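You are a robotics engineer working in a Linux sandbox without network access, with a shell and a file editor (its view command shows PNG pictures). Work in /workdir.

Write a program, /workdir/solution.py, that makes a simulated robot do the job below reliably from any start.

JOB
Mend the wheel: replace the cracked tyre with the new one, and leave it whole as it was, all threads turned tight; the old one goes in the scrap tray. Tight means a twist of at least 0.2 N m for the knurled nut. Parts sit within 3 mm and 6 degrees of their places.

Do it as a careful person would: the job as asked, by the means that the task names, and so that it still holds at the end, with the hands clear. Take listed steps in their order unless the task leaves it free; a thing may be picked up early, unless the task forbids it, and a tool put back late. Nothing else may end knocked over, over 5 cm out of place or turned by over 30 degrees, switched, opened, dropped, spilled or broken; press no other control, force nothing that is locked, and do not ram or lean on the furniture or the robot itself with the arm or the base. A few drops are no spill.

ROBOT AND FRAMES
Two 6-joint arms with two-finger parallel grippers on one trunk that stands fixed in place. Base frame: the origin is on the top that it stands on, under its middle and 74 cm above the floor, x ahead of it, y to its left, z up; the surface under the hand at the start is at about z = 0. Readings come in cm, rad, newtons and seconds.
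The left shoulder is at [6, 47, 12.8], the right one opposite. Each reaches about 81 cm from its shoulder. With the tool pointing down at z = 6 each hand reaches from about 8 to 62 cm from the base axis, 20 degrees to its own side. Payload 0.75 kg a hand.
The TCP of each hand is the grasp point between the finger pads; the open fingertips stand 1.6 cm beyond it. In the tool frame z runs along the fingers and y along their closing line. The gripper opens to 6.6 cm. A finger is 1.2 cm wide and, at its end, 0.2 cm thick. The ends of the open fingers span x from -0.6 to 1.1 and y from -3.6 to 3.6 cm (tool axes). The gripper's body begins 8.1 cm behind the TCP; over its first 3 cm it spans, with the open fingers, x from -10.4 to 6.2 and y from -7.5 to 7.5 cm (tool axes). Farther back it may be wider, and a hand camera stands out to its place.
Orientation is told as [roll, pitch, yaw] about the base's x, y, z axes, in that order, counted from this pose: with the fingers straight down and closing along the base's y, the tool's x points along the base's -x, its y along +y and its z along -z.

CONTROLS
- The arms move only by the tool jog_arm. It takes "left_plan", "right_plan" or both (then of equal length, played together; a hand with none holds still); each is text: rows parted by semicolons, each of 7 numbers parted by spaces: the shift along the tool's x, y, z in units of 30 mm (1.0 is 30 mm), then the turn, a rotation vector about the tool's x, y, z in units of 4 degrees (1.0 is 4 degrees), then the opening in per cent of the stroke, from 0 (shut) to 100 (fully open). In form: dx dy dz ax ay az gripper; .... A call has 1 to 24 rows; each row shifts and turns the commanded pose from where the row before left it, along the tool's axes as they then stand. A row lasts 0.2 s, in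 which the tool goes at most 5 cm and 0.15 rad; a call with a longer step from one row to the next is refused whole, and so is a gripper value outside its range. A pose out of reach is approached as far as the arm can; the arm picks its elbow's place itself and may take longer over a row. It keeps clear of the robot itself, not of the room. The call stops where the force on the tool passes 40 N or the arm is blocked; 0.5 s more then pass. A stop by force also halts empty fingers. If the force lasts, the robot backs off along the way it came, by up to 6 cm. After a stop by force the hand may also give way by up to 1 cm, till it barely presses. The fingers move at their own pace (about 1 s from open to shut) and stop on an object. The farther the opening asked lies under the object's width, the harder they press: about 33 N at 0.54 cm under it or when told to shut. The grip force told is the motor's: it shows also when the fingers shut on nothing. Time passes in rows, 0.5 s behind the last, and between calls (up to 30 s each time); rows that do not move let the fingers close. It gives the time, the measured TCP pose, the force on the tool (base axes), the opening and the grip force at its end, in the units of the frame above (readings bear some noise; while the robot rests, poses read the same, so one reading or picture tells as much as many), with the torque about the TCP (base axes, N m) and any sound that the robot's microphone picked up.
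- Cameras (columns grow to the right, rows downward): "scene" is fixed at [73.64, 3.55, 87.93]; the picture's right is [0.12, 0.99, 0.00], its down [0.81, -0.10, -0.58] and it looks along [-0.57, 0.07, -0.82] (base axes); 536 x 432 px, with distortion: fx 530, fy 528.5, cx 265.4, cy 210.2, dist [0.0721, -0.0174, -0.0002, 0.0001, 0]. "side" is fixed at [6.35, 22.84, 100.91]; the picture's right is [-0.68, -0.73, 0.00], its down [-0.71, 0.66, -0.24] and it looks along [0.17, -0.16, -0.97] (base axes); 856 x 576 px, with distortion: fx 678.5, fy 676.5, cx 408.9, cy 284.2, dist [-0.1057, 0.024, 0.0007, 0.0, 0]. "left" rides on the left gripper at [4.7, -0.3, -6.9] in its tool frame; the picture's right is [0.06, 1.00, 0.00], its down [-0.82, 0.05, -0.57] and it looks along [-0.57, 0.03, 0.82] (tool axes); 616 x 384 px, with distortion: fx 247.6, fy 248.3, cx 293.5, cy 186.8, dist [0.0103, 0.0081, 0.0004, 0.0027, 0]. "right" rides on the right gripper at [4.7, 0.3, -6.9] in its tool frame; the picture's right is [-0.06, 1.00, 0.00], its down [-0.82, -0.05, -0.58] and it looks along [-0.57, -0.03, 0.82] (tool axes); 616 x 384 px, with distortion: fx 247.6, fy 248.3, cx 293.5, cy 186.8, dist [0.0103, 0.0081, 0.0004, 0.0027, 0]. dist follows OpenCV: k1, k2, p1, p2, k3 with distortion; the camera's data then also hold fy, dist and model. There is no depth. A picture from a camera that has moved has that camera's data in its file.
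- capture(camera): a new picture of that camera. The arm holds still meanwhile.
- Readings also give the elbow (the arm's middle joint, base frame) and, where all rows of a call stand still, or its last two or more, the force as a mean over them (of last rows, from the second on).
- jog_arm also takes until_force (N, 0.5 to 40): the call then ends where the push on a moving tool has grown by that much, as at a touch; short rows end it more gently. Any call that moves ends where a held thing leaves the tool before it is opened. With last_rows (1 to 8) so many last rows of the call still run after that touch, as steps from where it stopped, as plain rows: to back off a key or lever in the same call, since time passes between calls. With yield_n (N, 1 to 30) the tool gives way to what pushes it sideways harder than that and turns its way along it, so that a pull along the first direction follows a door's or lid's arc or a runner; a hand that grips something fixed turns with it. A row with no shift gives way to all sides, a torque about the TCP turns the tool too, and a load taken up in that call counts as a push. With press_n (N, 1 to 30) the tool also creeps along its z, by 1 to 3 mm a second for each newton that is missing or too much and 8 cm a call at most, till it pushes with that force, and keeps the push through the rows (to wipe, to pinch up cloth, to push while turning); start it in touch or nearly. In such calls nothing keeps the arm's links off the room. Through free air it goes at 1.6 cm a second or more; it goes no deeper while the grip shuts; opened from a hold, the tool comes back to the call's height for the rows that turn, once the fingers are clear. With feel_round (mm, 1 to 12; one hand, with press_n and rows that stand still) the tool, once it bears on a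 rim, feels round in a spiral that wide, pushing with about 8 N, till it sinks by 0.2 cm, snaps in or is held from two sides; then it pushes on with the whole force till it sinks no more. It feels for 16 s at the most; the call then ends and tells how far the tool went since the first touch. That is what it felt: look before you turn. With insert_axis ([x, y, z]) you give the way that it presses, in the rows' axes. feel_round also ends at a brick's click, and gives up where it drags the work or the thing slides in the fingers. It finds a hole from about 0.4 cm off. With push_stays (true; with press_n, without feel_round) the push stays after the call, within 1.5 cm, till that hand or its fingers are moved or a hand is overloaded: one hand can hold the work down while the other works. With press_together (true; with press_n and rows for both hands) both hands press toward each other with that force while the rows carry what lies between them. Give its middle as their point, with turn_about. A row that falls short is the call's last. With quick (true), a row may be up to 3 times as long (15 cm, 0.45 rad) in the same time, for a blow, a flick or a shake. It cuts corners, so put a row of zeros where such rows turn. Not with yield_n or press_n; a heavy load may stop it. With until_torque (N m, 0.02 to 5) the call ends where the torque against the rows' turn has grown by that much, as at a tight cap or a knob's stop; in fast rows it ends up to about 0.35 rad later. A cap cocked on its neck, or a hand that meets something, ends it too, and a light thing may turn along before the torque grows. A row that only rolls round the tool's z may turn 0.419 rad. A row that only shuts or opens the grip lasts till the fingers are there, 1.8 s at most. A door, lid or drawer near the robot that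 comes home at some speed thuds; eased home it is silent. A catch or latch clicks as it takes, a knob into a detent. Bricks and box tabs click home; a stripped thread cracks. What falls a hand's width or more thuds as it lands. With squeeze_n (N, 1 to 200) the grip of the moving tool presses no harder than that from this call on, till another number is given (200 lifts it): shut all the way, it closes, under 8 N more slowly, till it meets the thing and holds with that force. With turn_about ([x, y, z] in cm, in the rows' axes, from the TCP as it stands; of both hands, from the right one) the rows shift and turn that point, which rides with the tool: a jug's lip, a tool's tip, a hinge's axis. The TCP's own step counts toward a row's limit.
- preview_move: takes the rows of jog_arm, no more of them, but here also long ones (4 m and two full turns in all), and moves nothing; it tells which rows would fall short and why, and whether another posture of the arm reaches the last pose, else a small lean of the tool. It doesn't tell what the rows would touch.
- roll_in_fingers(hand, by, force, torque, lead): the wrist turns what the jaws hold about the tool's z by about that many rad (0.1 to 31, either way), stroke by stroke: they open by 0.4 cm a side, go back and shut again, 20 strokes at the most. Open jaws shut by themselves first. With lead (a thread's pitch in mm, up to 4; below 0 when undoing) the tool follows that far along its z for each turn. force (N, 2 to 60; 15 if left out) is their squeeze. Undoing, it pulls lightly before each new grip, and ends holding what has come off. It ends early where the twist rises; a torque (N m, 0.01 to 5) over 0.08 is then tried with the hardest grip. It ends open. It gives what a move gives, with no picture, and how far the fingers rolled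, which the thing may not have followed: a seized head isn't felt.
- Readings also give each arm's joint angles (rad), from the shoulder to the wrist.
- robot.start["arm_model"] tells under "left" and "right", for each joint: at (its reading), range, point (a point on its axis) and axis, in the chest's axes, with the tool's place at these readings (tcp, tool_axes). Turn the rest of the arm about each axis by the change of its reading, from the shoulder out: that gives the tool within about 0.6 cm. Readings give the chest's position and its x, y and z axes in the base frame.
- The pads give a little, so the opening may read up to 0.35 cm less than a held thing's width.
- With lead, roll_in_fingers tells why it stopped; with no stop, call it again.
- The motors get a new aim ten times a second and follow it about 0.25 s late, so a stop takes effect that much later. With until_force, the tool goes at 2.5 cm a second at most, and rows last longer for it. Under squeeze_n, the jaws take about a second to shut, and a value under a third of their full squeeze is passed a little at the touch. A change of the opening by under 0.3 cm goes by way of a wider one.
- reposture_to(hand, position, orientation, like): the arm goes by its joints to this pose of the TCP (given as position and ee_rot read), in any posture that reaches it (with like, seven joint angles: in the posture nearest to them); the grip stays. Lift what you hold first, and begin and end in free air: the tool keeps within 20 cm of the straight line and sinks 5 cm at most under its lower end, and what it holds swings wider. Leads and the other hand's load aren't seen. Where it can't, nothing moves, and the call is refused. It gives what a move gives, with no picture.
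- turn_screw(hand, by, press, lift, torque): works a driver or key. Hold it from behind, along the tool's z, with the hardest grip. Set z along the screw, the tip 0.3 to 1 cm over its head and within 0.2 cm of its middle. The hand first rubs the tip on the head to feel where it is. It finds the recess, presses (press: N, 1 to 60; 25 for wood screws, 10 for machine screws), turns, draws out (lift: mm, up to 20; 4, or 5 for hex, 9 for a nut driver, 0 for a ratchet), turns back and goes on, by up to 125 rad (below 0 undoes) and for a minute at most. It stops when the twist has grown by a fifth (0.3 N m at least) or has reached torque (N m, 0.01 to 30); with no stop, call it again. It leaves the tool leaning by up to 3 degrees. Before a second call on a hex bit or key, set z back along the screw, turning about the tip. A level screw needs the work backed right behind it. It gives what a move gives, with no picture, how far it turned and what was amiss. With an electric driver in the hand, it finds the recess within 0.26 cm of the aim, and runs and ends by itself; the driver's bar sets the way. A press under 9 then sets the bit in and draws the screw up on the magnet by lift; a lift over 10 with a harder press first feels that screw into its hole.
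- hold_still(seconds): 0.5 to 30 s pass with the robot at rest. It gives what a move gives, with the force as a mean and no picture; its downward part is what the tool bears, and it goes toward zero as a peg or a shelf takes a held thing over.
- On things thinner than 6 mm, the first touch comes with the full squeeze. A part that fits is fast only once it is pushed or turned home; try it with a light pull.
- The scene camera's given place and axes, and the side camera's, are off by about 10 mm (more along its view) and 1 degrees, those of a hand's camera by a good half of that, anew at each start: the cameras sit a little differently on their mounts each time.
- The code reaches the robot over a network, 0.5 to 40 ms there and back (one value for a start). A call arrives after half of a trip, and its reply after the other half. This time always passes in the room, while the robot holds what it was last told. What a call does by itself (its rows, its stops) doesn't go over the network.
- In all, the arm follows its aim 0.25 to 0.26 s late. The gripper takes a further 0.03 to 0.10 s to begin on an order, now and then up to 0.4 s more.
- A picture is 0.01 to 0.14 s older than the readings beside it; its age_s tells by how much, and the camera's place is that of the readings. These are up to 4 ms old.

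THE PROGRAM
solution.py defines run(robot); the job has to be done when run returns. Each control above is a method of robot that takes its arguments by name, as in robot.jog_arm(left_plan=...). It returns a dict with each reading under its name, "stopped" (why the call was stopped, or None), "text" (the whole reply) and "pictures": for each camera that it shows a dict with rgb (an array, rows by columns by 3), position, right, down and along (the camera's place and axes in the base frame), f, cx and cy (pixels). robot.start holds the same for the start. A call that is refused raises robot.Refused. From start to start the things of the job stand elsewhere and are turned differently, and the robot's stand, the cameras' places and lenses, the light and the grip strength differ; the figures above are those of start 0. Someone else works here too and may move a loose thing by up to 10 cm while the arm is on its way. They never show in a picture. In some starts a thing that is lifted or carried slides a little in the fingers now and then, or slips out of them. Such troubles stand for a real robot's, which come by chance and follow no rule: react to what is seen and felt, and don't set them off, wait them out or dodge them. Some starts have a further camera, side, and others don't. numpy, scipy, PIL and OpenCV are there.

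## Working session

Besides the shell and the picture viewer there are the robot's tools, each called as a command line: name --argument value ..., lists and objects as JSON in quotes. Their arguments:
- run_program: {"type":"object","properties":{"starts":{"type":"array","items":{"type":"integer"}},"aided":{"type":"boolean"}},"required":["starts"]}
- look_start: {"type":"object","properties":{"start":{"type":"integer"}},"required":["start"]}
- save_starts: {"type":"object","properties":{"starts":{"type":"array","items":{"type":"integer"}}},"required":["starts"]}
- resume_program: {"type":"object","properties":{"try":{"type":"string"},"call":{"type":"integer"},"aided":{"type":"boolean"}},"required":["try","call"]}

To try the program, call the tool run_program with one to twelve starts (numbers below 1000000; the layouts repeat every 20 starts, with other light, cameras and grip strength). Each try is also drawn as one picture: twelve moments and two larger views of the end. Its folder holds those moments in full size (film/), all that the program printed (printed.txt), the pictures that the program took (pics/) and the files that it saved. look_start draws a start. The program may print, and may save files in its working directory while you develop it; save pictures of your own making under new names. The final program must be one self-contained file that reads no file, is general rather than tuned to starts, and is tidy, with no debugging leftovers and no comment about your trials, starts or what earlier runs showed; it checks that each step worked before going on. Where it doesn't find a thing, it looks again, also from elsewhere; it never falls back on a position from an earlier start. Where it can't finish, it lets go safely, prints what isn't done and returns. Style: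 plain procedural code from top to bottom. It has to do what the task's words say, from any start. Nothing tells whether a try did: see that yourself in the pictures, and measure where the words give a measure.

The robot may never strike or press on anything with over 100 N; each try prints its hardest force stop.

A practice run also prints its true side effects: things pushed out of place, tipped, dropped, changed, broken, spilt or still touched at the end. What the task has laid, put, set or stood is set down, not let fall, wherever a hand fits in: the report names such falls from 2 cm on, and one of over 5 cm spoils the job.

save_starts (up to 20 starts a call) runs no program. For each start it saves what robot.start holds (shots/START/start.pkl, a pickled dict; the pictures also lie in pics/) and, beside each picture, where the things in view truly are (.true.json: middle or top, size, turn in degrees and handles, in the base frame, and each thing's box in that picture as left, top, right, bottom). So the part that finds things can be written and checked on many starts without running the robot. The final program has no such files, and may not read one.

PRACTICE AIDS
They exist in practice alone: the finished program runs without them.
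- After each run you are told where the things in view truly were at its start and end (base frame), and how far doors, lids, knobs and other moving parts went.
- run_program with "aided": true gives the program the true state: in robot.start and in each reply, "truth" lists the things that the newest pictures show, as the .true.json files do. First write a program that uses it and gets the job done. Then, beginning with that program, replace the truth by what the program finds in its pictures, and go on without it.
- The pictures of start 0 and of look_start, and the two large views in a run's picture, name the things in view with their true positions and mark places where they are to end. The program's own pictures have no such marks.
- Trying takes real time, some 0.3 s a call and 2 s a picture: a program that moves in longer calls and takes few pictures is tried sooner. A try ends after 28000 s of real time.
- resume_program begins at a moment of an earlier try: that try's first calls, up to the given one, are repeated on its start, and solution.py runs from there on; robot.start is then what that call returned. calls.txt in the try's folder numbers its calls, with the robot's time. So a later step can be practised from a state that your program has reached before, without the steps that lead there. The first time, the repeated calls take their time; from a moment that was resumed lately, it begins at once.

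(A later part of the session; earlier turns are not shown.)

```bash
cd /workdir && ls && wc -l src/*.py && cat build.sh && cat src/dbg.py
```

```text
__pycache__
a1.py
a2.py
a3.py
a4.py
a5.py
a6.py
a7.py
build.sh
exp
g0.npy
g1.npy
mont.py
mounts.pkl
ov.py
pics
runs
shots
solution.py
src
start0
t1.py
t10.py
t11.py
t2.py
t3.py
t4.py
t5.py
t6.py
t7.py
t8.py
t9.py
v
vis0.py
   75 src/a_geom.py
  172 src/b_pic.py
   49 src/c_fingers.py
   90 src/d_arm.py
   53 src/dbg.py
  110 src/e_move.py
   53 src/f_parts.py
   87 src/g_find.py
   74 src/h_travel.py
   95 src/i_room.py
  108 src/j_look.py
  135 src/k_handle.py
  298 src/l_steps.py
 1399 total
#!/bin/bash
cat src/[a-y]_*.py src/dbg.py "$@" > solution.py; python3 -m py_compile solution.py; python3 -m pyflakes solution.py 2>/dev/null | grep -v "imported but unused"


import pickle, os, sys, copy, time
np.set_printoptions(precision=2, suppress=True, linewidth=200)
_F = [None]
PICS = []
def say(*a):
    if _F[0] is None: _F[0] = open('dbg.txt', 'w')
    print(*a, file=_F[0], flush=True)
def dg(v): return np.r_[v[:3], np.degrees(v[3:])]
_N = [0]
KINDS = ('NUT', 'PLATE', 'NEW_TYRE', 'OLD_TYRE')
def DEBUG(job, control, a):
    _N[0] += 1
    if control == 'picture':
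        pic = {k: v for k, v in a['pic'].items() if k not in ('layers', 'hidden', 'colours')}
        arm = a['arm']
        rec = dict(n=_N[0], pic=pic, tag=getattr(job, 'tag', ''))
        if arm is not None: rec.update(h=arm.name, q=arm.q, mount=arm.mount, true=true_pose(arm))
        os.makedirs('pk', exist_ok=True); pickle.dump(rec, open('pk/%04d.pkl' % _N[0], 'wb'))
        say('#%d picture' % _N[0], arm.name if arm else '')
        return
    r = job.reply
    h = a.get('hand') or ('left' if 'left_plan' in a else 'right' if 'right_plan' in a else getattr(job, 'lasth', 'left'))
    job.lasth = h
    arm = job.arms[h]; T = true_pose(arm)
    opts = {k: v for k, v in a.items() if not k.endswith('_plan') and k != 'hand'}
    extra = [l for l in r['text'].split('\n') if not l.startswith(('clock', 'left_', 'right_', 'chest', 'left joints', 'right joints'))]
    say('#%d t=%.1f %s %s' % (_N[0], r['clock'], control[:4], h[0]), T[:3, 3], 'yaw %.1f' % np.degrees(bearing(-T[:3, 0])), 'lean', np.degrees(T[:2, 2]).round(1), 'F', arm.force, 'T', r[h + '_ft_torque'], 'gap', arm.gap, arm.grip_force, opts or '', ' | '.join(l for l in extra if not l.startswith(('stops so far', 'hardest press'))))
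def save_state(job, name):
    job.calls = _N[0]
    d = {k: v for k, v in vars(job).items() if k not in ('robot', 'reply')}
    class P(pickle.Pickler):
        def persistent_id(self, o):
            for k in KINDS:
                if o is globals()[k]: return k
    with open(name + '.pkl', 'wb') as f: P(f).dump(d)
    say('STATE', name, 'after call', _N[0])
def load_state(robot, path):
    class U(pickle.Unpickler):
        def persistent_load(self, k): return globals()[k]
    job = SimpleNamespace(**U(open('/workdir/runs/' + path + '.pkl', 'rb')).load()); job.robot = robot
    _N[0] = job.calls
    for a in job.arms.values(): a.lag = getattr(a, 'lag', np.zeros(6))
    call(job, 'hold_still', seconds=0.5)
    for a in job.arms.values(): a.aim = getattr(a, 'aim', a.q)
    return job
def true_things(job, name=None):
    if not job.robot.start.get('truth'): return ''
    t = job.robot.capture(camera='scene').get('truth') or []; _N[0] += 1
    return [(x['name'][:9], x.get('centre'), x.get('yaw'), x.get('tilt')) for x in t if 'centre' in x and (name is None or name in x['name'])]
RESUME = None
def checkpoint(job, name): save_state(job, name)
```

```bash
cd /workdir && cat src/a_geom.py src/b_pic.py src/c_fingers.py src/d_arm.py
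```

```text
from types import SimpleNamespace

import cv2
import numpy as np
from numpy.linalg import inv, norm
from scipy.spatial.transform import Rotation

UP = np.array([0.0, 0.0, 1.0])
FINGERS_DOWN = np.diag([-1.0, 1.0, -1.0])


# ---------------------------------------------------------------- poses (4 x 4, cm and rad)

def frame(R=np.eye(3), p=(0, 0, 0)):
    T = np.eye(4)
    T[:3, :3], T[:3, 3] = R, p
    return T


def shift(x=0.0, y=0.0, z=0.0):
    return frame(p=(x, y, z))


def turn(rotvec):
    return cv2.Rodrigues(np.array(rotvec, float))[0]


def turn_of(R):
    return Rotation.from_matrix(R).as_rotvec()


def twist(v):
    return frame(turn(v[3:]), v[:3])


def untwist(T):
    return np.r_[T[:3, 3], turn_of(T[:3, :3])]


def apply(T, points):
    return np.asarray(points) @ T[:3, :3].T + T[:3, 3]


def difference(A, B):
    """Shift and turn, in the axes both are given in, that take pose B to pose A."""
    return np.r_[A[:3, 3] - B[:3, 3], turn_of(A[:3, :3] @ B[:3, :3].T)]


def displaced(T, d):
    return frame(turn(d[3:]) @ T[:3, :3], T[:3, 3] + d[:3])


def flat(p, yaw=0.0):
    return frame(turn(yaw * UP), p)


def hand_pose(p, yaw, lean=0.0):
    """Fingers down, the camera looking toward yaw; a lean turns the camera further down."""
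    return frame(turn(yaw * UP) @ turn([0, lean, 0]) @ FINGERS_DOWN, p)


def heading(angle):
    return np.array([np.cos(angle), np.sin(angle), 0.0])


def bearing(v):
    return np.arctan2(v[1], v[0])


def wrapped(angle, period=2 * np.pi):
    return (angle + period / 2) % period - period / 2


def tilt_of(T):
    return np.arccos(min(1.0, abs(T[2, 2])))


# ---------------------------------------------------------------- pictures

def camera_pose(pic):
    u, _, vt = np.linalg.svd(np.array([pic["right"], pic["down"], pic["along"]]).T)
    return frame(u @ vt, pic["position"])


def project(pic, points):
    """Pixels of points that are given in the camera's frame."""
    k1, k2, p1, p2, k3 = pic.get("dist", np.zeros(5))
    z = np.maximum(points[..., 2], 1e-2)
    x, y = points[..., 0] / z, points[..., 1] / z
    r2 = np.minimum(x * x + y * y, 3.0)
    s = 1 + r2 * (k1 + r2 * (k2 + r2 * k3))
    u = x * s + 2 * p1 * x * y + p2 * (r2 + 2 * np.minimum(x * x, 3.0))
    v = y * s + p1 * (r2 + 2 * np.minimum(y * y, 3.0)) + 2 * p2 * x * y
    return np.stack([pic["f"] * u + pic["cx"], pic.get("fy", pic["f"]) * v + pic["cy"]], -1)


def sample(image, uv):
    shape = uv.shape[:-1]
    uv = np.clip(uv, -1e4, 1e4).astype("f4").reshape(shape[0], -1, 2)
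    values = cv2.remap(image, uv, None, cv2.INTER_LINEAR, borderMode=cv2.BORDER_REPLICATE)
    return values.reshape(shape + image.shape[2:])


def in_picture(pic, uv, margin=2):
    rows, columns = pic["rgb"].shape[:2]
    u, v = uv[..., 0], uv[..., 1]
    return (u > margin) & (u < columns - 1 - margin) & (v > margin) & (v < rows - 1 - margin)


def layers(pic):
    """The picture as single values in which the parts' edges stand out."""
    if "layers" not in pic:
        r, g, b = cv2.split(cv2.GaussianBlur(pic["rgb"].astype("f4"), (0, 0), 0.6))
        light = (r + g + b) / 3
        pic["layers"] = {"light": light, "dark": -light, "red": r - g, "not red": g - r,
                         "blue": b - r, "not blue": r - b,
                         "dull": np.minimum(np.minimum(r, g), b) - np.maximum(np.maximum(r, g), b)}
    return pic["layers"]


def find_edges(image, uv, normal, reach):
    """How far along each normal the image falls most steeply, and by how much."""
    steps = np.arange(-reach - 1.5, reach + 1.51, 0.5)
    values = sample(image, uv[:, None] + normal[:, None] * steps[None, :, None])
    fall, steps = values[:, :-4] - values[:, 4:], steps[2:-2]
    peak = (fall[:, 1:-1] >= fall[:, :-2]) & (fall[:, 1:-1] > fall[:, 2:])
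    score = np.where(peak, fall[:, 1:-1], 0) * np.exp(-0.5 * (steps[1:-1] / (1.2 * reach)) ** 2)
    i, k = np.arange(len(uv)), np.argmax(score, 1) + 1
    a, b, c = fall[i, k - 1], fall[i, k], fall[i, k + 1]
    fine = np.clip(0.5 * (a - c) / np.minimum(a - 2 * b + c, -1e-6), -1, 1)
    return steps[k] + 0.5 * fine, np.where(peak[i, k - 1], b, 0)


def edge(layer, least, points, along, outward):
    """A piece of outline: the layer falls by at least `least` across it, going outward."""
    return SimpleNamespace(layer=layer, least=least, points=points,
                           along=np.broadcast_to(along, points.shape),
                           outward=np.broadcast_to(outward, points.shape))


def circle(centre, radius, count):
    angles = (np.arange(count) + 0.5) * 2 * np.pi / count
    outward = np.c_[np.cos(angles), np.sin(angles), np.zeros(count)]
    return np.asarray(centre, float) + radius * outward, outward


def rim(layer, least, centre, radius, count, eye=None, facing=None):
    """A level circle; with `facing`, only the part whose wall faces the eye, or faces away."""
    points, outward = circle(centre, radius, count)
    if facing is not None:
        keep = (np.sum((eye - points) * outward, 1) > 0) == facing
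        points, outward = points[keep], outward[keep]
    return edge(layer, least, points, np.cross(UP, outward), outward)


def sight_misses(eye, points, cylinder):
    """Whether the lines from the eye through the points pass by an upright (radius, low, high) cylinder."""
    radius, low, high = cylinder
    rays = points - eye
    ends = np.sort([(z - eye[2]) / (rays[:, 2] + 1e-9) for z in (low, high)], 0)
    nearest = np.clip(-rays[:, :2] @ eye[:2] / (np.sum(rays[:, :2] ** 2, 1) + 1e-9), *ends)
    return norm(eye[:2] + nearest[:, None] * rays[:, :2], axis=1) > radius


def silhouette(layer, least, eye, cylinders):
    """The outer outline of a stack of cylinders."""
    pieces = []
    for radius, low, high in cylinders:
        for z, sense in ((low, -1), (high, 1)):
            points, outward = circle(z * UP, radius, 48)
            pieces.append((points, np.cross(UP, outward), outward + sense * UP))
        if norm(eye[:2]) > 2 * radius:
            heights = np.arange(low + 0.2, high - 0.1, 0.15)
            for side in (1, -1):
                outward = heading(bearing(eye) + side * np.arccos(radius / norm(eye[:2])))
                pieces.append(np.broadcast_arrays(radius * outward + np.outer(heights, UP), UP, outward))
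    points, along, outward = (np.concatenate(part) for part in zip(*pieces))
    keep = np.all([sight_misses(eye, points + 0.02 * outward, cylinder) for cylinder in cylinders], 0)
    return edge(layer, least, points[keep], along[keep], outward[keep])


def match_edges(pic, T, edges, reach):
    """Model points, their edge normals, the edge pixels found, and how many were looked for."""
    found, sought = [(np.zeros((0, 3)), np.zeros((0, 2)), np.zeros((0, 2)))], 0
    for e in edges:
        if len(e.points) == 0:
            continue
        uv = project(pic, apply(T, e.points))
        along = project(pic, apply(T, e.points + 0.01 * e.along)) - uv
        normal = np.c_[along[:, 1], -along[:, 0]] / (norm(along, axis=1)[:, None] + 1e-12)
        outward = project(pic, apply(T, e.points + 0.01 * e.outward)) - uv
        normal *= np.sign(np.sum(outward * normal, 1))[:, None]
        offset, fall = find_edges(layers(pic)[e.layer], uv, normal, reach)
        pixel = uv + normal * offset[:, None]
        seen, good = in_picture(pic, uv), in_picture(pic, pixel) & (fall > e.least)
        if "hidden" in pic:
            seen &= sample(pic["hidden"], uv) == 0
            good &= sample(pic["hidden"], pixel) == 0
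        good &= seen
        sought += seen.sum()
        found.append((e.points[good], normal[good], pixel[good]))
    return [np.concatenate(part) for part in zip(*found)] + [sought]


def fit_pose(views, outline, guess, spread, reaches):
    """Pose of a thing whose outline(eye, pic) lies on the edges in all (picture, camera pose) views.

    `spread` tells how far it may be from the guess: shifts and turns in the thing's own axes.
    """
    T = guess
    prior = np.diag(1 / np.asarray(spread, float) ** 2)
    for reach in reaches:
        matches = []
        for pic, camera in views:
            seen = inv(camera) @ T
            matches.append(match_edges(pic, seen, outline(inv(seen)[:3, 3], pic), reach))
        scale = max(0.35, reach / 5)
        for _ in range(4):
            info, pull, misses = np.zeros((6, 6)), np.zeros(6), []
            for (pic, camera), (points, normal, pixel, _) in zip(views, matches):
                seen = inv(camera) @ T
                uv = project(pic, apply(seen, points))
                slope = np.stack([np.sum((project(pic, apply(seen, points + 1e-4 * axis)) - uv) * normal, 1)
                                  for axis in np.eye(3)], 1) * 1e4
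                J = np.c_[slope, np.cross(points, slope)]
                miss = np.sum((uv - pixel) * normal, 1)
                weight = 1 / (1 + (miss / scale) ** 2) ** 2 / (2.5 * scale) ** 2
                info += J.T @ (J * weight[:, None])
                pull += J.T @ (weight * miss)
                misses.append(miss)
            T = T @ twist(-np.linalg.solve(info + prior, pull + prior @ untwist(inv(guess) @ T)))
    hits = int(np.sum(np.abs(np.concatenate(misses)) < 0.9))
    sought = sum(m[3] for m in matches)
    return SimpleNamespace(pose=T, hits=hits, share=hits / max(sought, 1), info=info)


def best_fit(pic, outline, guesses, spread, reaches):
    fits = [fit_pose([(pic, pic["pose"])], outline, guess, spread, reaches) for guess in guesses]
    return max(fits, key=lambda fit: fit.hits * fit.share)


def hide(pic, points, grow=2):
    """Marks as hidden what lies behind the hull of these points of the camera's frame."""
    mask = pic.setdefault("hidden", np.zeros(pic["rgb"].shape[:2], "u1"))
    hull = cv2.convexHull(np.clip(project(pic, points), -3000, 3000).round().astype("i4"))
    cv2.fillConvexPoly(mask, hull, 255)
    cv2.polylines(mask, [hull], True, 255, 2 * grow + 1)


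# ---------------------------------------------------------------- the fingers as the hand's camera sees them

# Straight edges of the finger on the tool's +y side, y counted from its pad: start, direction.
NEAR_EDGE = np.array([[0.838, 0.173, 1.6], [0.199, 0.439, -1.0]])
TIP_EDGE = np.array([[0.0, 0.009, 1.6], [1.0, -0.062, -0.069]])
FAR_EDGE = np.array([[-0.146, -0.006, 1.6], [-0.363, 0.100, -1.0]])


def finger_line(line, distances, gap, side):
    return (line[0] + np.outer(distances, line[1]) + [0, gap / 2, 0]) * [1, side, 1]


def finger_outline(eye, pic):
    edges = []
    for side in (1, -1):
        for line, distances, outward in ((NEAR_EDGE, np.linspace(0.15, 3.3, 30), [1, 0, 0]),
                                         (TIP_EDGE, np.linspace(-0.05, 0.4, 6), [0, -side, 0]),
                                         (FAR_EDGE, np.linspace(0.15, 5.5, 30), [0, -side, 0])):
            points = finger_line(line, distances, pic["gap"], side)
            edges.append(edge("dark", 8, points, line[1] * [1, side, 1], outward))
    return edges


def hide_fingers(pic, mount):
    for side in (1, -1):
        near = finger_line(NEAR_EDGE, [0, 3.0], pic["gap"], side)
        far = finger_line(FAR_EDGE, [0, 7.0], pic["gap"], side)
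        tip = finger_line(NEAR_EDGE, [0], pic["gap"] - 0.35, side)
        root = np.vstack([near[1:], far[1:]])
        hide(pic, apply(inv(mount), np.vstack([near, far, tip])))
        hide(pic, apply(inv(mount), np.vstack([root, root + [0, 9 * side, 0]])))


def fit_mount(pics, given):
    """Where the camera truly sits on the hand, from the fingers' edges at several openings."""
    views = [(pic, given) for pic in pics]
    spread = [1, 1, 1, 0.02, 0.02, 0.02]
    guesses = [frame(p=given[:3, :3] @ [x, y, z]) for z in (0, -1.2, 1.2)
               for x, y in ((0, 0), (0.7, 0), (-0.7, 0), (0, 0.7), (0, -0.7))]
    best = None
    for guess in guesses:
        fit = fit_pose(views, finger_outline, guess, spread, (20, 12, 6, 3, 2, 2))
        if best is None or fit.hits > best.hits:
            best = fit
        if best.share > 0.85:
            break
    return inv(best.pose) @ given, best.share


# ---------------------------------------------------------------- the arms: where the hand truly is

JOINTS = [0, 1, 3, 4, 5, 6]
# How far the real arm may differ from its model: six joint offsets, the shift of its foot,
# the lengths of upper arm and forearm, and the sag of shoulder and elbow.
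ERROR_SPREAD = np.r_[np.radians([1.5, 1.5, 2.0, 3.5, 2.5, 2.5]), 2.0, 2.0, 0.25, 0.15, 0.15, 0.005, 0.005]


def make_arm(start, name):
    model, chest = start["arm_model"][name], np.array(start["chest position"])
    axes = np.array(model["axis"])[JOINTS]
    u, _, vt = np.linalg.svd(np.array(model["tool_axes"]).T)
    points = np.array(model["point"])[JOINTS] + chest
    arm = SimpleNamespace(
        name=name, side=np.sign(points[0, 1]), at=np.array(model["at"])[JOINTS], points=points,
        axes=axes / norm(axes, axis=1)[:, None], tool=frame(u @ vt, np.array(model["tcp"]) + chest),
        limits=np.array(model["range"])[JOINTS], shoulder=points[1], errors=np.zeros(len(ERROR_SPREAD)),
        sightings=[], residue=np.zeros(6), lag=np.zeros(6), opening=6.6, mount=None)
    take_reading(arm, start)
    arm.aim = arm.q
    return arm


def forward(arm, q):
    """Tool pose, Jacobian and joint places that the model gives for these joint angles."""
    T, axes, points = np.eye(4), [], []
    for axis, point, angle in zip(arm.axes, arm.points, q - arm.at):
        axes.append(T[:3, :3] @ axis)
        points.append(apply(T, point))
        R = turn(axis * angle)
        T = T @ frame(R, point - R @ point)
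    T, axes, points = T @ arm.tool, np.array(axes), np.array(points)
    return T, np.vstack([np.cross(axes, T[:3, 3] - points).T, axes.T]), points


def real_forward(arm, q, errors):
    T, J, points = forward(arm, q + errors[:6])
    upper, fore = points[2] - points[1], points[4] - points[2]
    sag = errors[11] * J[:, 1] * norm((upper + fore)[:2]) / 50 + errors[12] * J[:, 2] * norm(fore[:2]) / 30
    stretch = errors[9] * upper / norm(upper) + errors[10] * fore / norm(fore)
    return displaced(T, sag + np.r_[errors[6:9] + stretch, 0, 0, 0]), J


def solve_joints(model, T, q):
    """Joint angles near q at which model(q) gives the pose T, or None."""
    for _ in range(60):
        reached, J = model(q)[:2]
        miss = difference(T, reached)
        if norm(miss[:3]) < 1e-3 and norm(miss[3:]) < 1e-4:
            return q
        step = np.linalg.solve(J + 1e-9 * np.eye(6), miss)
        q = q + step * min(1.0, 0.3 / np.abs(step).max())
    return None


def take_reading(arm, reply):
    R = Rotation.from_euler("xyz", reply[arm.name + "_ee_rot"]).as_matrix() @ FINGERS_DOWN
    arm.read = frame(R, reply[arm.name + "_position"])
    q = np.array(reply[arm.name + "_joint angles"])[JOINTS]
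    finer = solve_joints(lambda q: forward(arm, q), arm.read, q)
    arm.q = finer if finer is not None and np.abs(finer - q).max() < 0.01 else q
    arm.gap = reply[arm.name + "_finger_gap"]
    arm.grip_force = reply[arm.name + "_finger_force"]
    arm.force = np.array(reply[arm.name + "_ft_force"])


def true_pose(arm, q=None):
    return displaced(real_forward(arm, arm.q if q is None else q, arm.errors)[0], arm.residue)


def joints_for(arm, T, q=None):
    aim = displaced(T, -arm.residue)
    return solve_joints(lambda q: real_forward(arm, q, arm.errors), aim, arm.q if q is None else q)


def learn(arm, T, spread):
    """Takes in that the hand was seen at pose T, and fits the arm's errors to all such sightings."""
    arm.sightings = arm.sightings[:8] + arm.sightings[8:][-16:] + [(arm.q, T, np.asarray(spread))]

    def misses(errors):
        return np.concatenate([difference(real_forward(arm, q, errors)[0], seen) / s
                               for q, seen, s in arm.sightings] + [errors / ERROR_SPREAD])

    for _ in range(2 if len(arm.sightings) < 4 else 1):
        now = misses(arm.errors)
        J = np.array([(misses(arm.errors + 1e-3 * step) - now) * 1e3 for step in np.diag(ERROR_SPREAD)]).T
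        arm.errors = arm.errors - np.linalg.lstsq(J, now, rcond=None)[0] * ERROR_SPREAD
    arm.residue = difference(T, real_forward(arm, arm.q, arm.errors)[0])
```

```bash
cd /workdir && cat src/e_move.py src/f_parts.py src/g_find.py
```

```text
# ---------------------------------------------------------------- moving

class Stuck(Exception):
    """The job cannot be carried on."""


def call(job, control, **arguments):
    reply = getattr(job.robot, control)(**arguments)
    for arm in job.arms.values():
        take_reading(arm, reply)
    job.reply = reply
    DEBUG(job, control, arguments)
    return reply


def row(way, rotvec, opening):
    return np.r_[np.asarray(way) / 3, np.degrees(rotvec) / 4, np.clip(opening / 6.6 * 100, 0, 100)]


def rows_between(A, B, opening, step=3.0):
    rotvec = turn_of(A[:3, :3].T @ B[:3, :3])
    way = B[:3, 3] - A[:3, 3]
    count = int(max(1, np.ceil(norm(way) / step), np.ceil(norm(rotvec) / 0.135)))
    return [row((A[:3, :3] @ turn(rotvec * i / count)).T @ way / count, rotvec / count, opening)
            for i in range(count)]


def play(job, arm, rows, **options):
    for first in range(0, len(rows), 24):
        plan = "; ".join(" ".join(f"{v:.5f}" for v in values) for values in rows[first:first + 24])
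        reply = call(job, "jog_arm", **{arm.name + "_plan": plan}, **options)
        if reply["stopped"]:
            break
    return reply


def still_rows(arm, count=1):
    return [row(np.zeros(3), np.zeros(3), arm.opening)] * count


def friction(arm):
    """How far each joint trails its command while it moves; the shoulder's share grows with the reach."""
    return 1e-3 * np.array([1.5, 0.25 * norm((arm.read[:3, 3] - arm.shoulder)[:2]), 5.5, 2.0, 2.0, 1.5])


def move(job, arm, T, step=3.0, touching=False, **options):
    """One straight move of the hand to the true pose T, with the joints' friction taken up beforehand.

    In free air what the hand falls short is made good by the next move. While touching it is not:
    the soft arm then presses in step with how far its aim lies beyond what it touches.
    """
    before, goal = arm.q, joints_for(arm, T)
    if goal is None:
        raise Stuck(f"the {arm.name} hand cannot reach {T[:3, 3].round()}")
    (A, first), (B, last) = forward(arm, arm.aim)[:2], forward(arm, goal)[:2]
    way, trail = difference(B, A), friction(arm)
    rates = [np.linalg.solve(J, way) for J in (first, last)]
    leads = [np.where(np.abs(rate) > 0.002, np.sign(rate) * trail - arm.lag, 0) for rate in rates]
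    ahead, end = forward(arm, arm.aim + leads[0])[0], forward(arm, goal + leads[1])[0]
    reply = play(job, arm, rows_between(A, ahead, arm.opening) + rows_between(ahead, end, arm.opening, step),
                 **options)
    if reply["stopped"]:
        arm.aim, arm.lag = arm.q, np.zeros(6)
    elif touching:
        arm.aim, arm.lag = goal, arm.lag + leads[1]
    else:
        moved = (np.abs(arm.q - before) > 0.004) & (np.abs(rates[1]) > 0.004)
        left = np.clip(arm.lag + leads[1] + goal - arm.q, -trail, trail)
        arm.aim, arm.lag = arm.q, np.where(moved, np.sign(rates[1]) * trail, left)
    return reply


def settle(job, arm, T, within=0.08, tries=8):
    for _ in range(tries):
        miss = difference(T, true_pose(arm))
        if norm(miss[:2]) < within and abs(miss[2]) < 2 * within and norm(miss[3:]) < 0.012:
            break
        move(job, arm, T)


def set_fingers(job, arm, opening, **options):
    arm.opening = opening
    return play(job, arm, still_rows(arm), **options)


def wrist_roll(arm):
    """How far the wrist is turned anticlockwise from its middle."""
    return np.sign(arm.axes[5, 2]) * arm.q[5]


def wind(job, arm, roll, rate=0.41, **options):
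    """Sets the fingers, then turns the wrist alone to this roll. Tells how far it turned."""
    before = wrist_roll(arm)
    count = int(np.ceil(abs(roll - before) / rate))
    rows = [row(np.zeros(3), (before - roll) / max(count, 1) * UP, arm.opening)] * count
    play(job, arm, still_rows(arm) + rows, **options)
    arm.aim = np.r_[arm.aim[:5], arm.q[5]]
    return wrist_roll(arm) - before


def picture(job, arm):
    pic = job.robot.capture(camera=arm.name)["pictures"][arm.name]
    pic["gap"] = arm.gap
    if arm.mount is not None:
        hide_fingers(pic, arm.mount)
        pic["pose"] = true_pose(arm) @ arm.mount
    DEBUG(job, "picture", dict(arm=arm, pic=pic))
    return pic


# ---------------------------------------------------------------- the parts, each in its own axes from the middle of its foot

NUT_HEIGHT, NUT_RADIUS, NUT_BORE, PITCH = 2.69, 1.322, 0.424, 0.125
COLLAR_HEIGHT, COLLAR_RADIUS = 1.6, 0.8
PLATE_RADIUS, PLATE_THICKNESS, HOLE_RADIUS = 6.6, 0.5, 0.5
TYRE_RADIUS, TYRE_HEIGHT, RING_RADIUS = 7.6, 3.0, 6.4
TRAY_HALF, TRAY_HEIGHT, TRAY_FLOOR = 9.5, 3.0, 0.4
STUDS = [4.0 * heading(angle) for angle in np.radians([0, 120, 240])]
TYRE_SEAT, PLATE_SEAT, NUT_SEAT, THREAD_TOP, STUD_TOP = 5.8, 8.8, 9.3, 10.0, 10.6


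def nut_outline(eye, pic):
    shape = [(COLLAR_RADIUS, 0, COLLAR_HEIGHT), (NUT_RADIUS, COLLAR_HEIGHT, NUT_HEIGHT)]
    ends = [z for z, shown in ((NUT_HEIGHT, eye[2] > NUT_HEIGHT + 3), (0, eye[2] < -3)) if shown]
    return [silhouette("dull", 3, eye, shape)] + [rim("dark", 2, z * UP, NUT_BORE, 24) for z in ends]


def plate_outline(eye, pic):
    top = PLATE_THICKNESS * UP
    holes = [rim("not red", 15, stud + top, HOLE_RADIUS, 20) for stud in STUDS]
    return [rim("red", 15, top, PLATE_RADIUS, 160, eye, False)] + holes


def new_tyre_outline(eye, pic):
    return [rim("not blue", 15, TYRE_HEIGHT * UP, RING_RADIUS, 160),
            rim("blue", 15, 2.5 * UP, TYRE_RADIUS, 120, eye, False)]


def old_tyre_outline(eye, pic):
    return [rim("light", 15, TYRE_HEIGHT * UP, RING_RADIUS, 160)]


def tray_outline(eye, pic):
    edges = []
    for angle in np.arange(4) * np.pi / 2:
        out, along = heading(angle), heading(angle + np.pi / 2)
        z = TRAY_HEIGHT if eye @ out < TRAY_HALF else 0
        points = TRAY_HALF * out + z * UP + np.outer(np.linspace(-8, 8, 40), along)
        edges.append(edge("red", 10, points, along, out))
    return edges


def wheel_outline(nuts):
    """The outline of the wheel with its plate on, and with nuts screwed home on these studs."""
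    def outline(eye, pic):
        edges = [rim("red", 15, NUT_SEAT * UP, PLATE_RADIUS, 160, eye, False)]
        for k in nuts:
            top = STUDS[k] + (NUT_SEAT + NUT_HEIGHT) * UP
            edges += [rim("dark", 5, top, NUT_BORE, 24), rim("dull", 5, top, NUT_RADIUS, 48, eye, False)]
        return edges
    return outline


# ---------------------------------------------------------------- finding things

def colours(pic):
    """Which pixels have the colour of the plate, the tray, the new tyre or the table, and which none."""
    if "colours" not in pic:
        r, g, b = cv2.split(np.log(cv2.GaussianBlur(pic["rgb"].astype("f4"), (0, 0), 0.8) + 8))
        u, v = r - g, b - g
        masks = {"red": (u > 0.3) & (v > -0.55 * u), "orange": (u > 0.25) & (v <= -0.55 * u),
                 "blue": (v - u > 0.35) & (v > 0.1), "table": (u < -0.04) & (v < -0.02) & (u + v < -0.2)}
        masks["grey"] = ~np.any(list(masks.values()), 0)
        masks["table"] &= g > np.log(45)
        pic["colours"] = {name: mask.astype("f4") for name, mask in masks.items()}
    return pic["colours"]


def colour_at(pic, colour, points):
    """Whether the picture has the colour at these points, and whether it shows them at all."""
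    local = apply(inv(pic["pose"]), points)
    uv = project(pic, local)
    shown = in_picture(pic, uv) & (local[..., 2] > 0.5 * norm(local, axis=-1))
    if "hidden" in pic:
        shown &= sample(pic["hidden"], uv) == 0
    return sample(colours(pic)[colour], uv) * shown, shown.astype("f4")


def grid(centre, half, cell):
    steps = np.arange(-round(half / cell), round(half / cell) + 1) * cell
    return np.stack(np.meshgrid(steps, steps, [0.0], indexing="ij"), -1)[:, :, 0] + centre


def find_discs(pic, colour, z, has, has_not, centre, within, cell=0.25):
    """Scores and middles, best first, of level patterns of rings that have a colour and rings that have not."""
    size = max(outer for _, outer in has + has_not)
    points = grid([centre[0], centre[1], z], within + size, cell)
    there, shown = colour_at(pic, colour, points)
    radius = norm(grid(np.zeros(3), size, cell), axis=-1)
    score = 0
    for sign, rings in ((1, has), (-1, has_not)):
        kernel = sum((radius >= inner) & (radius <= outer) for inner, outer in rings).astype("f4")
        hits, seen = (cv2.filter2D(image.astype("f4"), -1, kernel / kernel.sum()) for image in (there, shown))
        score = score + sign * hits / (seen + 0.1)
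    score[norm(points[..., :2] - np.asarray(centre)[:2], axis=-1) > within] = -1
    found = []
    while len(found) < 6 and score.max() > 0.25:
        best = np.unravel_index(np.argmax(score), score.shape)
        found.append((float(score[best]), points[best] * [1, 1, 0]))
        score[norm(points - points[best], axis=-1) < has[-1][1]] = -1
    return found


def find_plates(pic, z, centre, within):
    return find_discs(pic, "red", z + PLATE_THICKNESS, [(5.2, 6.5), (0, 2.5)], [(6.9, 8.5)], centre, within)


def find_new_tyres(pic, z, centre, within):
    return find_discs(pic, "blue", z + 2.8, [(6.5, 7.5)], [(2.5, 6.1), (9.0, 10.0)], centre, within)


def find_trays(pic, centre, within):
    return find_discs(pic, "orange", 2.0, [(7.0, 9.5)], [(11.0, 14.0)], centre, within)


def find_nuts(pic, z, centre, within):
    return find_discs(pic, "grey", z + NUT_HEIGHT, [(0, 1.25)], [(1.6, 2.4)], centre, within, 0.12)


def stud_bearing(pic, centre, z):
    """The bearing, up to a third of a turn, at which three patches break the red of the plate."""
    angles = np.radians(np.arange(0, 120, 2.0))
    spots = np.array([[circle(centre + z * UP + 4 * heading(a + third), 0.3, 6)[0]
                       for third in np.radians([0, 120, 240])] for a in angles])
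    red, shown = colour_at(pic, "red", spots)
    breaks = (shown - red).sum((1, 2)) / (shown.sum((1, 2)) + 1)
    peaks = np.where(breaks > 0.7 * breaks.max(), breaks, 0)
    return np.angle(np.sum(peaks * np.exp(3j * angles))) / 3


# What is needed to handle each kind of part. `grip` is the place of the TCP: ahead, aside and above its foot.
NUT = SimpleNamespace(radius=NUT_RADIUS, height=NUT_HEIGHT, grip=np.array([0, 0, 2.6]), width=2.62, opening=4.4,
                      outline=nut_outline, find=find_nuts)
PLATE = SimpleNamespace(radius=PLATE_RADIUS, height=2.1, grip=np.array([0, 0, 2.3]), width=1.92, opening=4.0,
                        outline=plate_outline, find=find_plates)
NEW_TYRE = SimpleNamespace(radius=TYRE_RADIUS, height=TYRE_HEIGHT, grip=np.array([0.37, 6.6, 2.0]), width=1.88,
                           opening=3.8, outline=new_tyre_outline, find=find_new_tyres)
OLD_TYRE = SimpleNamespace(**{**vars(NEW_TYRE), "outline": old_tyre_outline})
```

```bash
cd /workdir && cat src/h_travel.py src/i_room.py src/j_look.py
```

```text
# ---------------------------------------------------------------- getting from place to place

WRIST, LONGEST_REACH, SHORTEST_REACH = 20.0, 60.3, 20.0
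TRAVEL_HEIGHT, MAST_RADIUS, MAST_CLEARANCE = 16.0, 4.5, 15.0


def foot_of(arm):
    return (arm.shoulder + arm.errors[6:9]) * [1, 1, 0]


def yaw_of(T):
    return bearing(np.cross(T[:3, 1], UP))


def outward(arm, p):
    return bearing(np.asarray(p) - foot_of(arm))


def roll_of(arm, T):
    return wrapped(yaw_of(T) - outward(arm, T[:3, 3]))


def reach_to_spare(arm, T):
    """By how much the wrist stays within reach, and so far out that the elbow does not swing backward."""
    wrist = apply(T, -WRIST * UP) - foot_of(arm) - arm.shoulder[2] * UP
    return min(LONGEST_REACH - norm(wrist), norm(wrist[:2]) - SHORTEST_REACH)


def at_height(T, z):
    return shift(z=z - T[2, 3]) @ T


def rise(job, arm, z, **options):
    goal = at_height(true_pose(arm), z)
    for _ in range(3):
        if true_pose(arm)[2, 3] > z - 0.5 or move(job, arm, goal, **options)["stopped"]:
            break
    return true_pose(arm)[2, 3] > z - 1.0


def way_across(arm, A, B):
    """Poses from A to B that go round the arm's own foot and the mast, and keep the wrist from winding up."""
    a, b = A[:3, 3], B[:3, 3]
    corners = [(0.0, a), (1.0, b)]
    for centre, radius in ((foot_of(arm), SHORTEST_REACH + 4), (np.zeros(3), MAST_CLEARANCE)):
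        share = (centre - a)[:2] @ (b - a)[:2] / (norm((b - a)[:2]) ** 2 + 1e-6)
        nearest = a + share * (b - a)
        away = (nearest - centre) * [1, 1, 0]
        if 0.1 < share < 0.9 and norm(away) < radius - 1:
            corners.append((share, nearest + away * (radius / norm(away) - 1)))
    corners.sort(key=lambda corner: corner[0])
    shares, points = [corner[0] for corner in corners], np.array([corner[1] for corner in corners])
    rolls = roll_of(arm, A), roll_of(arm, B)
    steps = np.linspace(0, 1, 2 + int(abs(rolls[1] - rolls[0]) / 1.5))
    way = []
    for share in np.union1d(shares, steps)[1:-1]:
        p = np.array([np.interp(share, shares, points[:, k]) for k in range(3)])
        way.append(hand_pose(p, outward(arm, p) + np.interp(share, [0, 1], rolls)))
    return way + [B]


def travel(job, arm, T, height=TRAVEL_HEIGHT):
    """Up, across and down to T. False if something stopped the hand."""
    if not rise(job, arm, height):
        return False
    way = way_across(arm, true_pose(arm), at_height(T, max(height, T[2, 3])))
    return not any(move(job, arm, pose, 3.5)["stopped"] for pose in way + [T] * int(T[2, 3] < height - 0.1))


def rest(job, arm):
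    yaw = -0.35 * arm.side
    return travel(job, arm, hand_pose(foot_of(arm) + 28 * heading(yaw) + 24 * UP, yaw))


# ---------------------------------------------------------------- room on the table

MAP_CENTRE, MAP_HALF = np.array([20.0, 0.0, 0.0]), 70
CELLS = grid(MAP_CENTRE, MAP_HALF, 1.0)
# Corners of the gripper's body, and of one open finger counted from its pad, in the tool's axes.
BODY = np.array([[x, y, -8.1] for x, half in ((-10.4, 4), (-3, 7.5), (3, 7.5), (6.2, 4)) for y in (-half, 0, half)])
FINGER = np.array([[x, 0.2 + 0.44 * h, 1.6 - h] for h in (0, 1.5, 3, 5, 7) for x in (-0.2 - 0.3 * h, 0.9 + 0.2 * h)])


def place_of(T):
    return T[:3, 3] * [1, 1, 0]


def map_table(job, pics):
    """For each cell, how far it is to anything but bare table, and to anything that may be tall."""
    table = np.any([colour_at(pic, "table", CELLS)[0] > 0.5 for pic in pics], 0)
    table = cv2.medianBlur(table.astype("u1"), 3)
    low = table.copy()
    for pose, radius in ((job.wheel, 17), (job.tray, 17), (job.new_tyre.pose, 12)):
        low |= norm(CELLS - place_of(pose), axis=-1) < radius
    low &= norm(CELLS, axis=-1) > MAST_RADIUS
    job.free, job.headroom = (cv2.distanceTransform(mask, cv2.DIST_L2, 5) - 0.5 for mask in (table, low))


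def on_map(distances, points):
    cells = np.atleast_2d(points)[..., 1::-1] - MAP_CENTRE[1::-1] + MAP_HALF
    return sample(distances, cells).reshape(np.shape(points)[:-1])


def on_table(part):
    return part.held is None and part.pose[2, 3] < 2


def posts(job, but):
    """What stands about, but for this part, as upright cylinders: x, y, radius and height."""
    rim_of_tray = np.vstack([e.points for e in tray_outline(np.zeros(3), None)])[::3]
    things = [(place_of(job.wheel), TYRE_RADIUS, NUT_SEAT), (place_of(job.wheel), 5.4, NUT_SEAT + NUT_HEIGHT),
              (np.zeros(3), MAST_RADIUS, 10), (np.zeros(3), 2.5, 100)]
    things += [(foot_of(arm), 8, 20) for arm in job.arms.values()]
    things += [(p, 0.7, TRAY_HEIGHT) for p in apply(job.tray, rim_of_tray)]
    things += [(place_of(part.pose), part.kind.radius, part.kind.height)
               for part in job.parts if part is not but and on_table(part)]
    return np.array([[p[0], p[1], radius, height] for p, radius, height in things])


def room_for_hand(job, part, T):
    """The least distance between the open hand, at this pose, and what stands round the part."""
    finger = FINGER + [0, part.kind.opening / 2, 0]
    points, things = apply(T, np.vstack([BODY, finger, finger * [1, -1, 1]])), posts(job, part)
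    gaps = norm(points[:, None, :2] - things[:, :2], axis=-1) - things[:, 2]
    return np.min(np.maximum(gaps, points[:, 2:] - things[:, 3]))


def grip_pose(part, centre, yaw, side=1):
    return hand_pose(centre + turn(yaw * UP) @ (part.kind.grip * [1, side, 1]), yaw)


def ease(job, arm, part, T):
    """How easily the hand works at this pose on the table; below zero it does not fit or reach."""
    reach = min(reach_to_spare(arm, T), reach_to_spare(arm, at_height(T, TRAVEL_HEIGHT)))
    room, roll = room_for_hand(job, part, T), abs(roll_of(arm, T))
    if reach < -2 or room < 0 or roll > 2.8:
        return min(reach + 2, room, 2.8 - roll)
    headroom = on_map(job.headroom, apply(T, BODY)).min()
    return 5 + min(reach, 5) + 3 * min(room, 2) + min(headroom, 3) - roll


def spot_scores(job, arm, part):
    """How good each cell is for laying a part down: on bare table, and with room and reach all round it."""
    wheel, radius = place_of(job.wheel), part.kind.radius
    out, off = norm(CELLS - foot_of(arm), axis=-1), norm(CELLS - wheel, axis=-1)
    gap = np.minimum(job.free, np.abs(apply(inv(job.tray), CELLS)).max(-1) - TRAY_HALF)
    for other in job.parts:
        for p in other.spots + [place_of(other.pose)] * on_table(other):
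            gap = np.minimum(gap, norm(CELLS - p, axis=-1) - other.kind.radius)
    way = np.min([on_map(job.headroom, CELLS + (wheel - CELLS) * share) for share in np.linspace(0, 0.7, 12)], 0)
    spare = np.min([out - SHORTEST_REACH, 56 - out, job.headroom - 7, off - 10, 3 * (way - max(radius, 4))], 0)
    score = np.minimum(spare, 11) + 0.8 * np.minimum(gap - radius, 6) - 0.04 * off
    return np.where((gap - radius > 2) & (spare > 1), score, -np.inf)


def choose_spot(job, part, arms):
    """Gives the part the arm that is to lay it down, and a new place for it. False if there is none."""
    options = []
    for arm in arms:
        spare = reach_to_spare(arm, hand_pose(place_of(part.home) + TRAVEL_HEIGHT * UP, 0))
        scores = spot_scores(job, arm, part) + min(spare, 5)
        if spare > 0 and np.isfinite(scores.max()):
            options.append((scores.max(), arm, CELLS[np.unravel_index(np.argmax(scores), scores.shape)]))
    if options:
        _, part.arm, spot = max(options, key=lambda option: option[0])
        part.spots.append(spot)
    return bool(options)


# ---------------------------------------------------------------- looking with the hands

def sight_wheel(job, arm, first=False):
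    """Corrects the arm's model by where the plate and its nuts appear. Gives the picture, or None."""
    pic = picture(job, arm)
    outline = wheel_outline([k for k, nut in enumerate(job.nuts) if nut.fitted])
    if first:
        guesses = [flat(p, bearing(job.wheel[:3, 0]) + angle) @ shift(z=z)
                   for _, p in find_plates(pic, PLATE_SEAT, place_of(job.wheel), 10)[:1]
                   for angle in (0, 0.08, -0.08) for z in (0, 0.7, -0.7)]
        fit = best_fit(pic, outline, guesses or [job.wheel], [1.5, 1.5, 1.5, 0.08, 0.08, 0.08], (12, 8, 5, 3, 2, 2))
    else:
        fit = best_fit(pic, outline, [job.wheel], [0.4, 0.4, 0.4, 0.02, 0.02, 0.02], (10, 6, 3, 2, 2))
    T = job.wheel @ inv(fit.pose) @ true_pose(arm)
    say('   wheel', fit.hits, '%.2f' % fit.share, dg(difference(T, true_pose(arm))))  #D
    if fit.share < 0.55 or fit.hits < 40:
        return None
    learn(arm, T, [0.05, 0.05, 0.05, 0.003, 0.003, 0.003])
    pic["pose"] = true_pose(arm) @ arm.mount
    return pic


def see_near(job, pic, part, guess, loose=0.3):
    """Takes the part's pose from the picture if it stands about at the guess."""
    turning = 0.1 if part.kind is PLATE else 0.001
    fit = best_fit(pic, part.kind.outline, [guess], [loose, loose, 0.3, 0.025, 0.025, turning], (10, 6, 3, 2, 2))
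    say('   see', part.name, fit.hits, '%.2f' % fit.share, dg(untwist(fit.pose)))  #D
    if fit.share > 0.55 and fit.hits > 30:
        part.pose = fit.pose
        return True
    return False


def see_on_table(job, pic, part, within):
    """Looks for the part, standing on the table, within this distance of where it last was."""
    last = place_of(part.pose)
    twins = [place_of(other.pose) for other in job.parts
             if other is not part and other.kind is part.kind and on_table(other)]
    found = part.kind.find(pic, 0, last, within)
    for score, p in sorted(found, key=lambda item: norm(item[1] - last) - 20 * item[0]):
        yaw = bearing(part.pose[:3, 0])
        if part.kind is PLATE:
            yaw += wrapped(stud_bearing(pic, p, PLATE_THICKNESS) - yaw, 2 * np.pi / 3)
        if all(norm(p - twin) > 1.5 for twin in twins) and see_near(job, pic, part, flat(p, yaw)):
            return True
    return False


def see_held(job, part):
    """Measures how the part lies in the fingers. False if it is not there."""
    arm = part.arm
    if abs(arm.gap - part.kind.width) > 0.5:
        say('   gap', arm.gap, true_things(job))  #D
        return False
    pic = picture(job, arm)
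    pic["pose"] = arm.mount
    turning = 0.1 if part.kind is PLATE else 0.001
    slides = [shift(z=0.6) @ frame(turn([0, angle, 0])) @ shift(z=z - 0.6)
              for z in (0, 0.4, 0.8, -0.4) for angle in (0, 0.15, -0.15, 0.35, -0.35)]
    for guesses in ([part.held], [slide @ part.held for slide in slides]):
        fit = best_fit(pic, part.kind.outline, guesses, [0.4, 0.4, 0.4, 0.12, 0.12, turning], (10, 6, 3, 2, 2))
        say('   held', part.name, fit.hits, '%.2f' % fit.share, dg(difference(fit.pose, part.held)), 'tilt %.1f' % np.degrees(tilt_of(fit.pose)))  #D
        if fit.share > 0.6:
            break
    if fit.share > 0.45 and fit.hits > 20:
        part.held = fit.pose
    return True


def see_tray(job, arm):
    pic = picture(job, arm)
    grey = cv2.erode(colours(pic)["grey"].astype("u1"), np.ones((5, 5)))
    pic["hidden"] |= cv2.dilate(grey, np.ones((11, 11)))
    places = [place_of(job.tray)] + [p for _, p in find_trays(pic, place_of(job.tray), 14)[:1]]
    guesses = [flat(p, bearing(job.tray[:3, 0]) + angle) for p in places for angle in (0, 0.3, -0.3)]
    fit = best_fit(pic, tray_outline, guesses, [2, 2, 0.2, 0.01, 0.01, 0.3], (30, 20, 10, 5, 3, 2))
    say('   tray', fit.hits, '%.2f' % fit.share, dg(untwist(fit.pose)), np.sqrt(np.diag(inv(fit.info[:2, :2] + 1e-6 * np.eye(2)))))  #D
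    if fit.share < 0.5 or np.linalg.eigvalsh(fit.info[:2, :2])[0] < 100:
        return False
    job.tray = flat(place_of(fit.pose), bearing(fit.pose[:3, 0]))
    return True


def viewpoints(job, arm, place):
    """Poses of the hand from which its camera looks at a place on the table and all round it."""
    poses = []
    for back in (3, 10):
        for roll in (0, 1.3, -1.3, 2.5, -2.5):
            yaw = outward(arm, place) + roll
            T = hand_pose(place - back * heading(yaw) + 20 * UP, yaw)
            if reach_to_spare(arm, T) > 0 and abs(roll_of(arm, T)) < 2.8 and norm(place_of(T)) > MAST_CLEARANCE \
                    and on_map(job.headroom, T[:3, 3]) > 3:
                poses.append(T)
    return poses


def search(job, part):
    """Finds a part that is not where it was thought to be."""
    say('   SEARCH', part.name, true_things(job))  #D
    arm = part.arm
    arm.opening = 6.6
    for T in viewpoints(job, arm, place_of(part.pose)):
        travel(job, arm, T)
        if see_on_table(job, picture(job, arm), part, 25):
            return
    raise Stuck(f"the {part.name} is nowhere to be seen")
```

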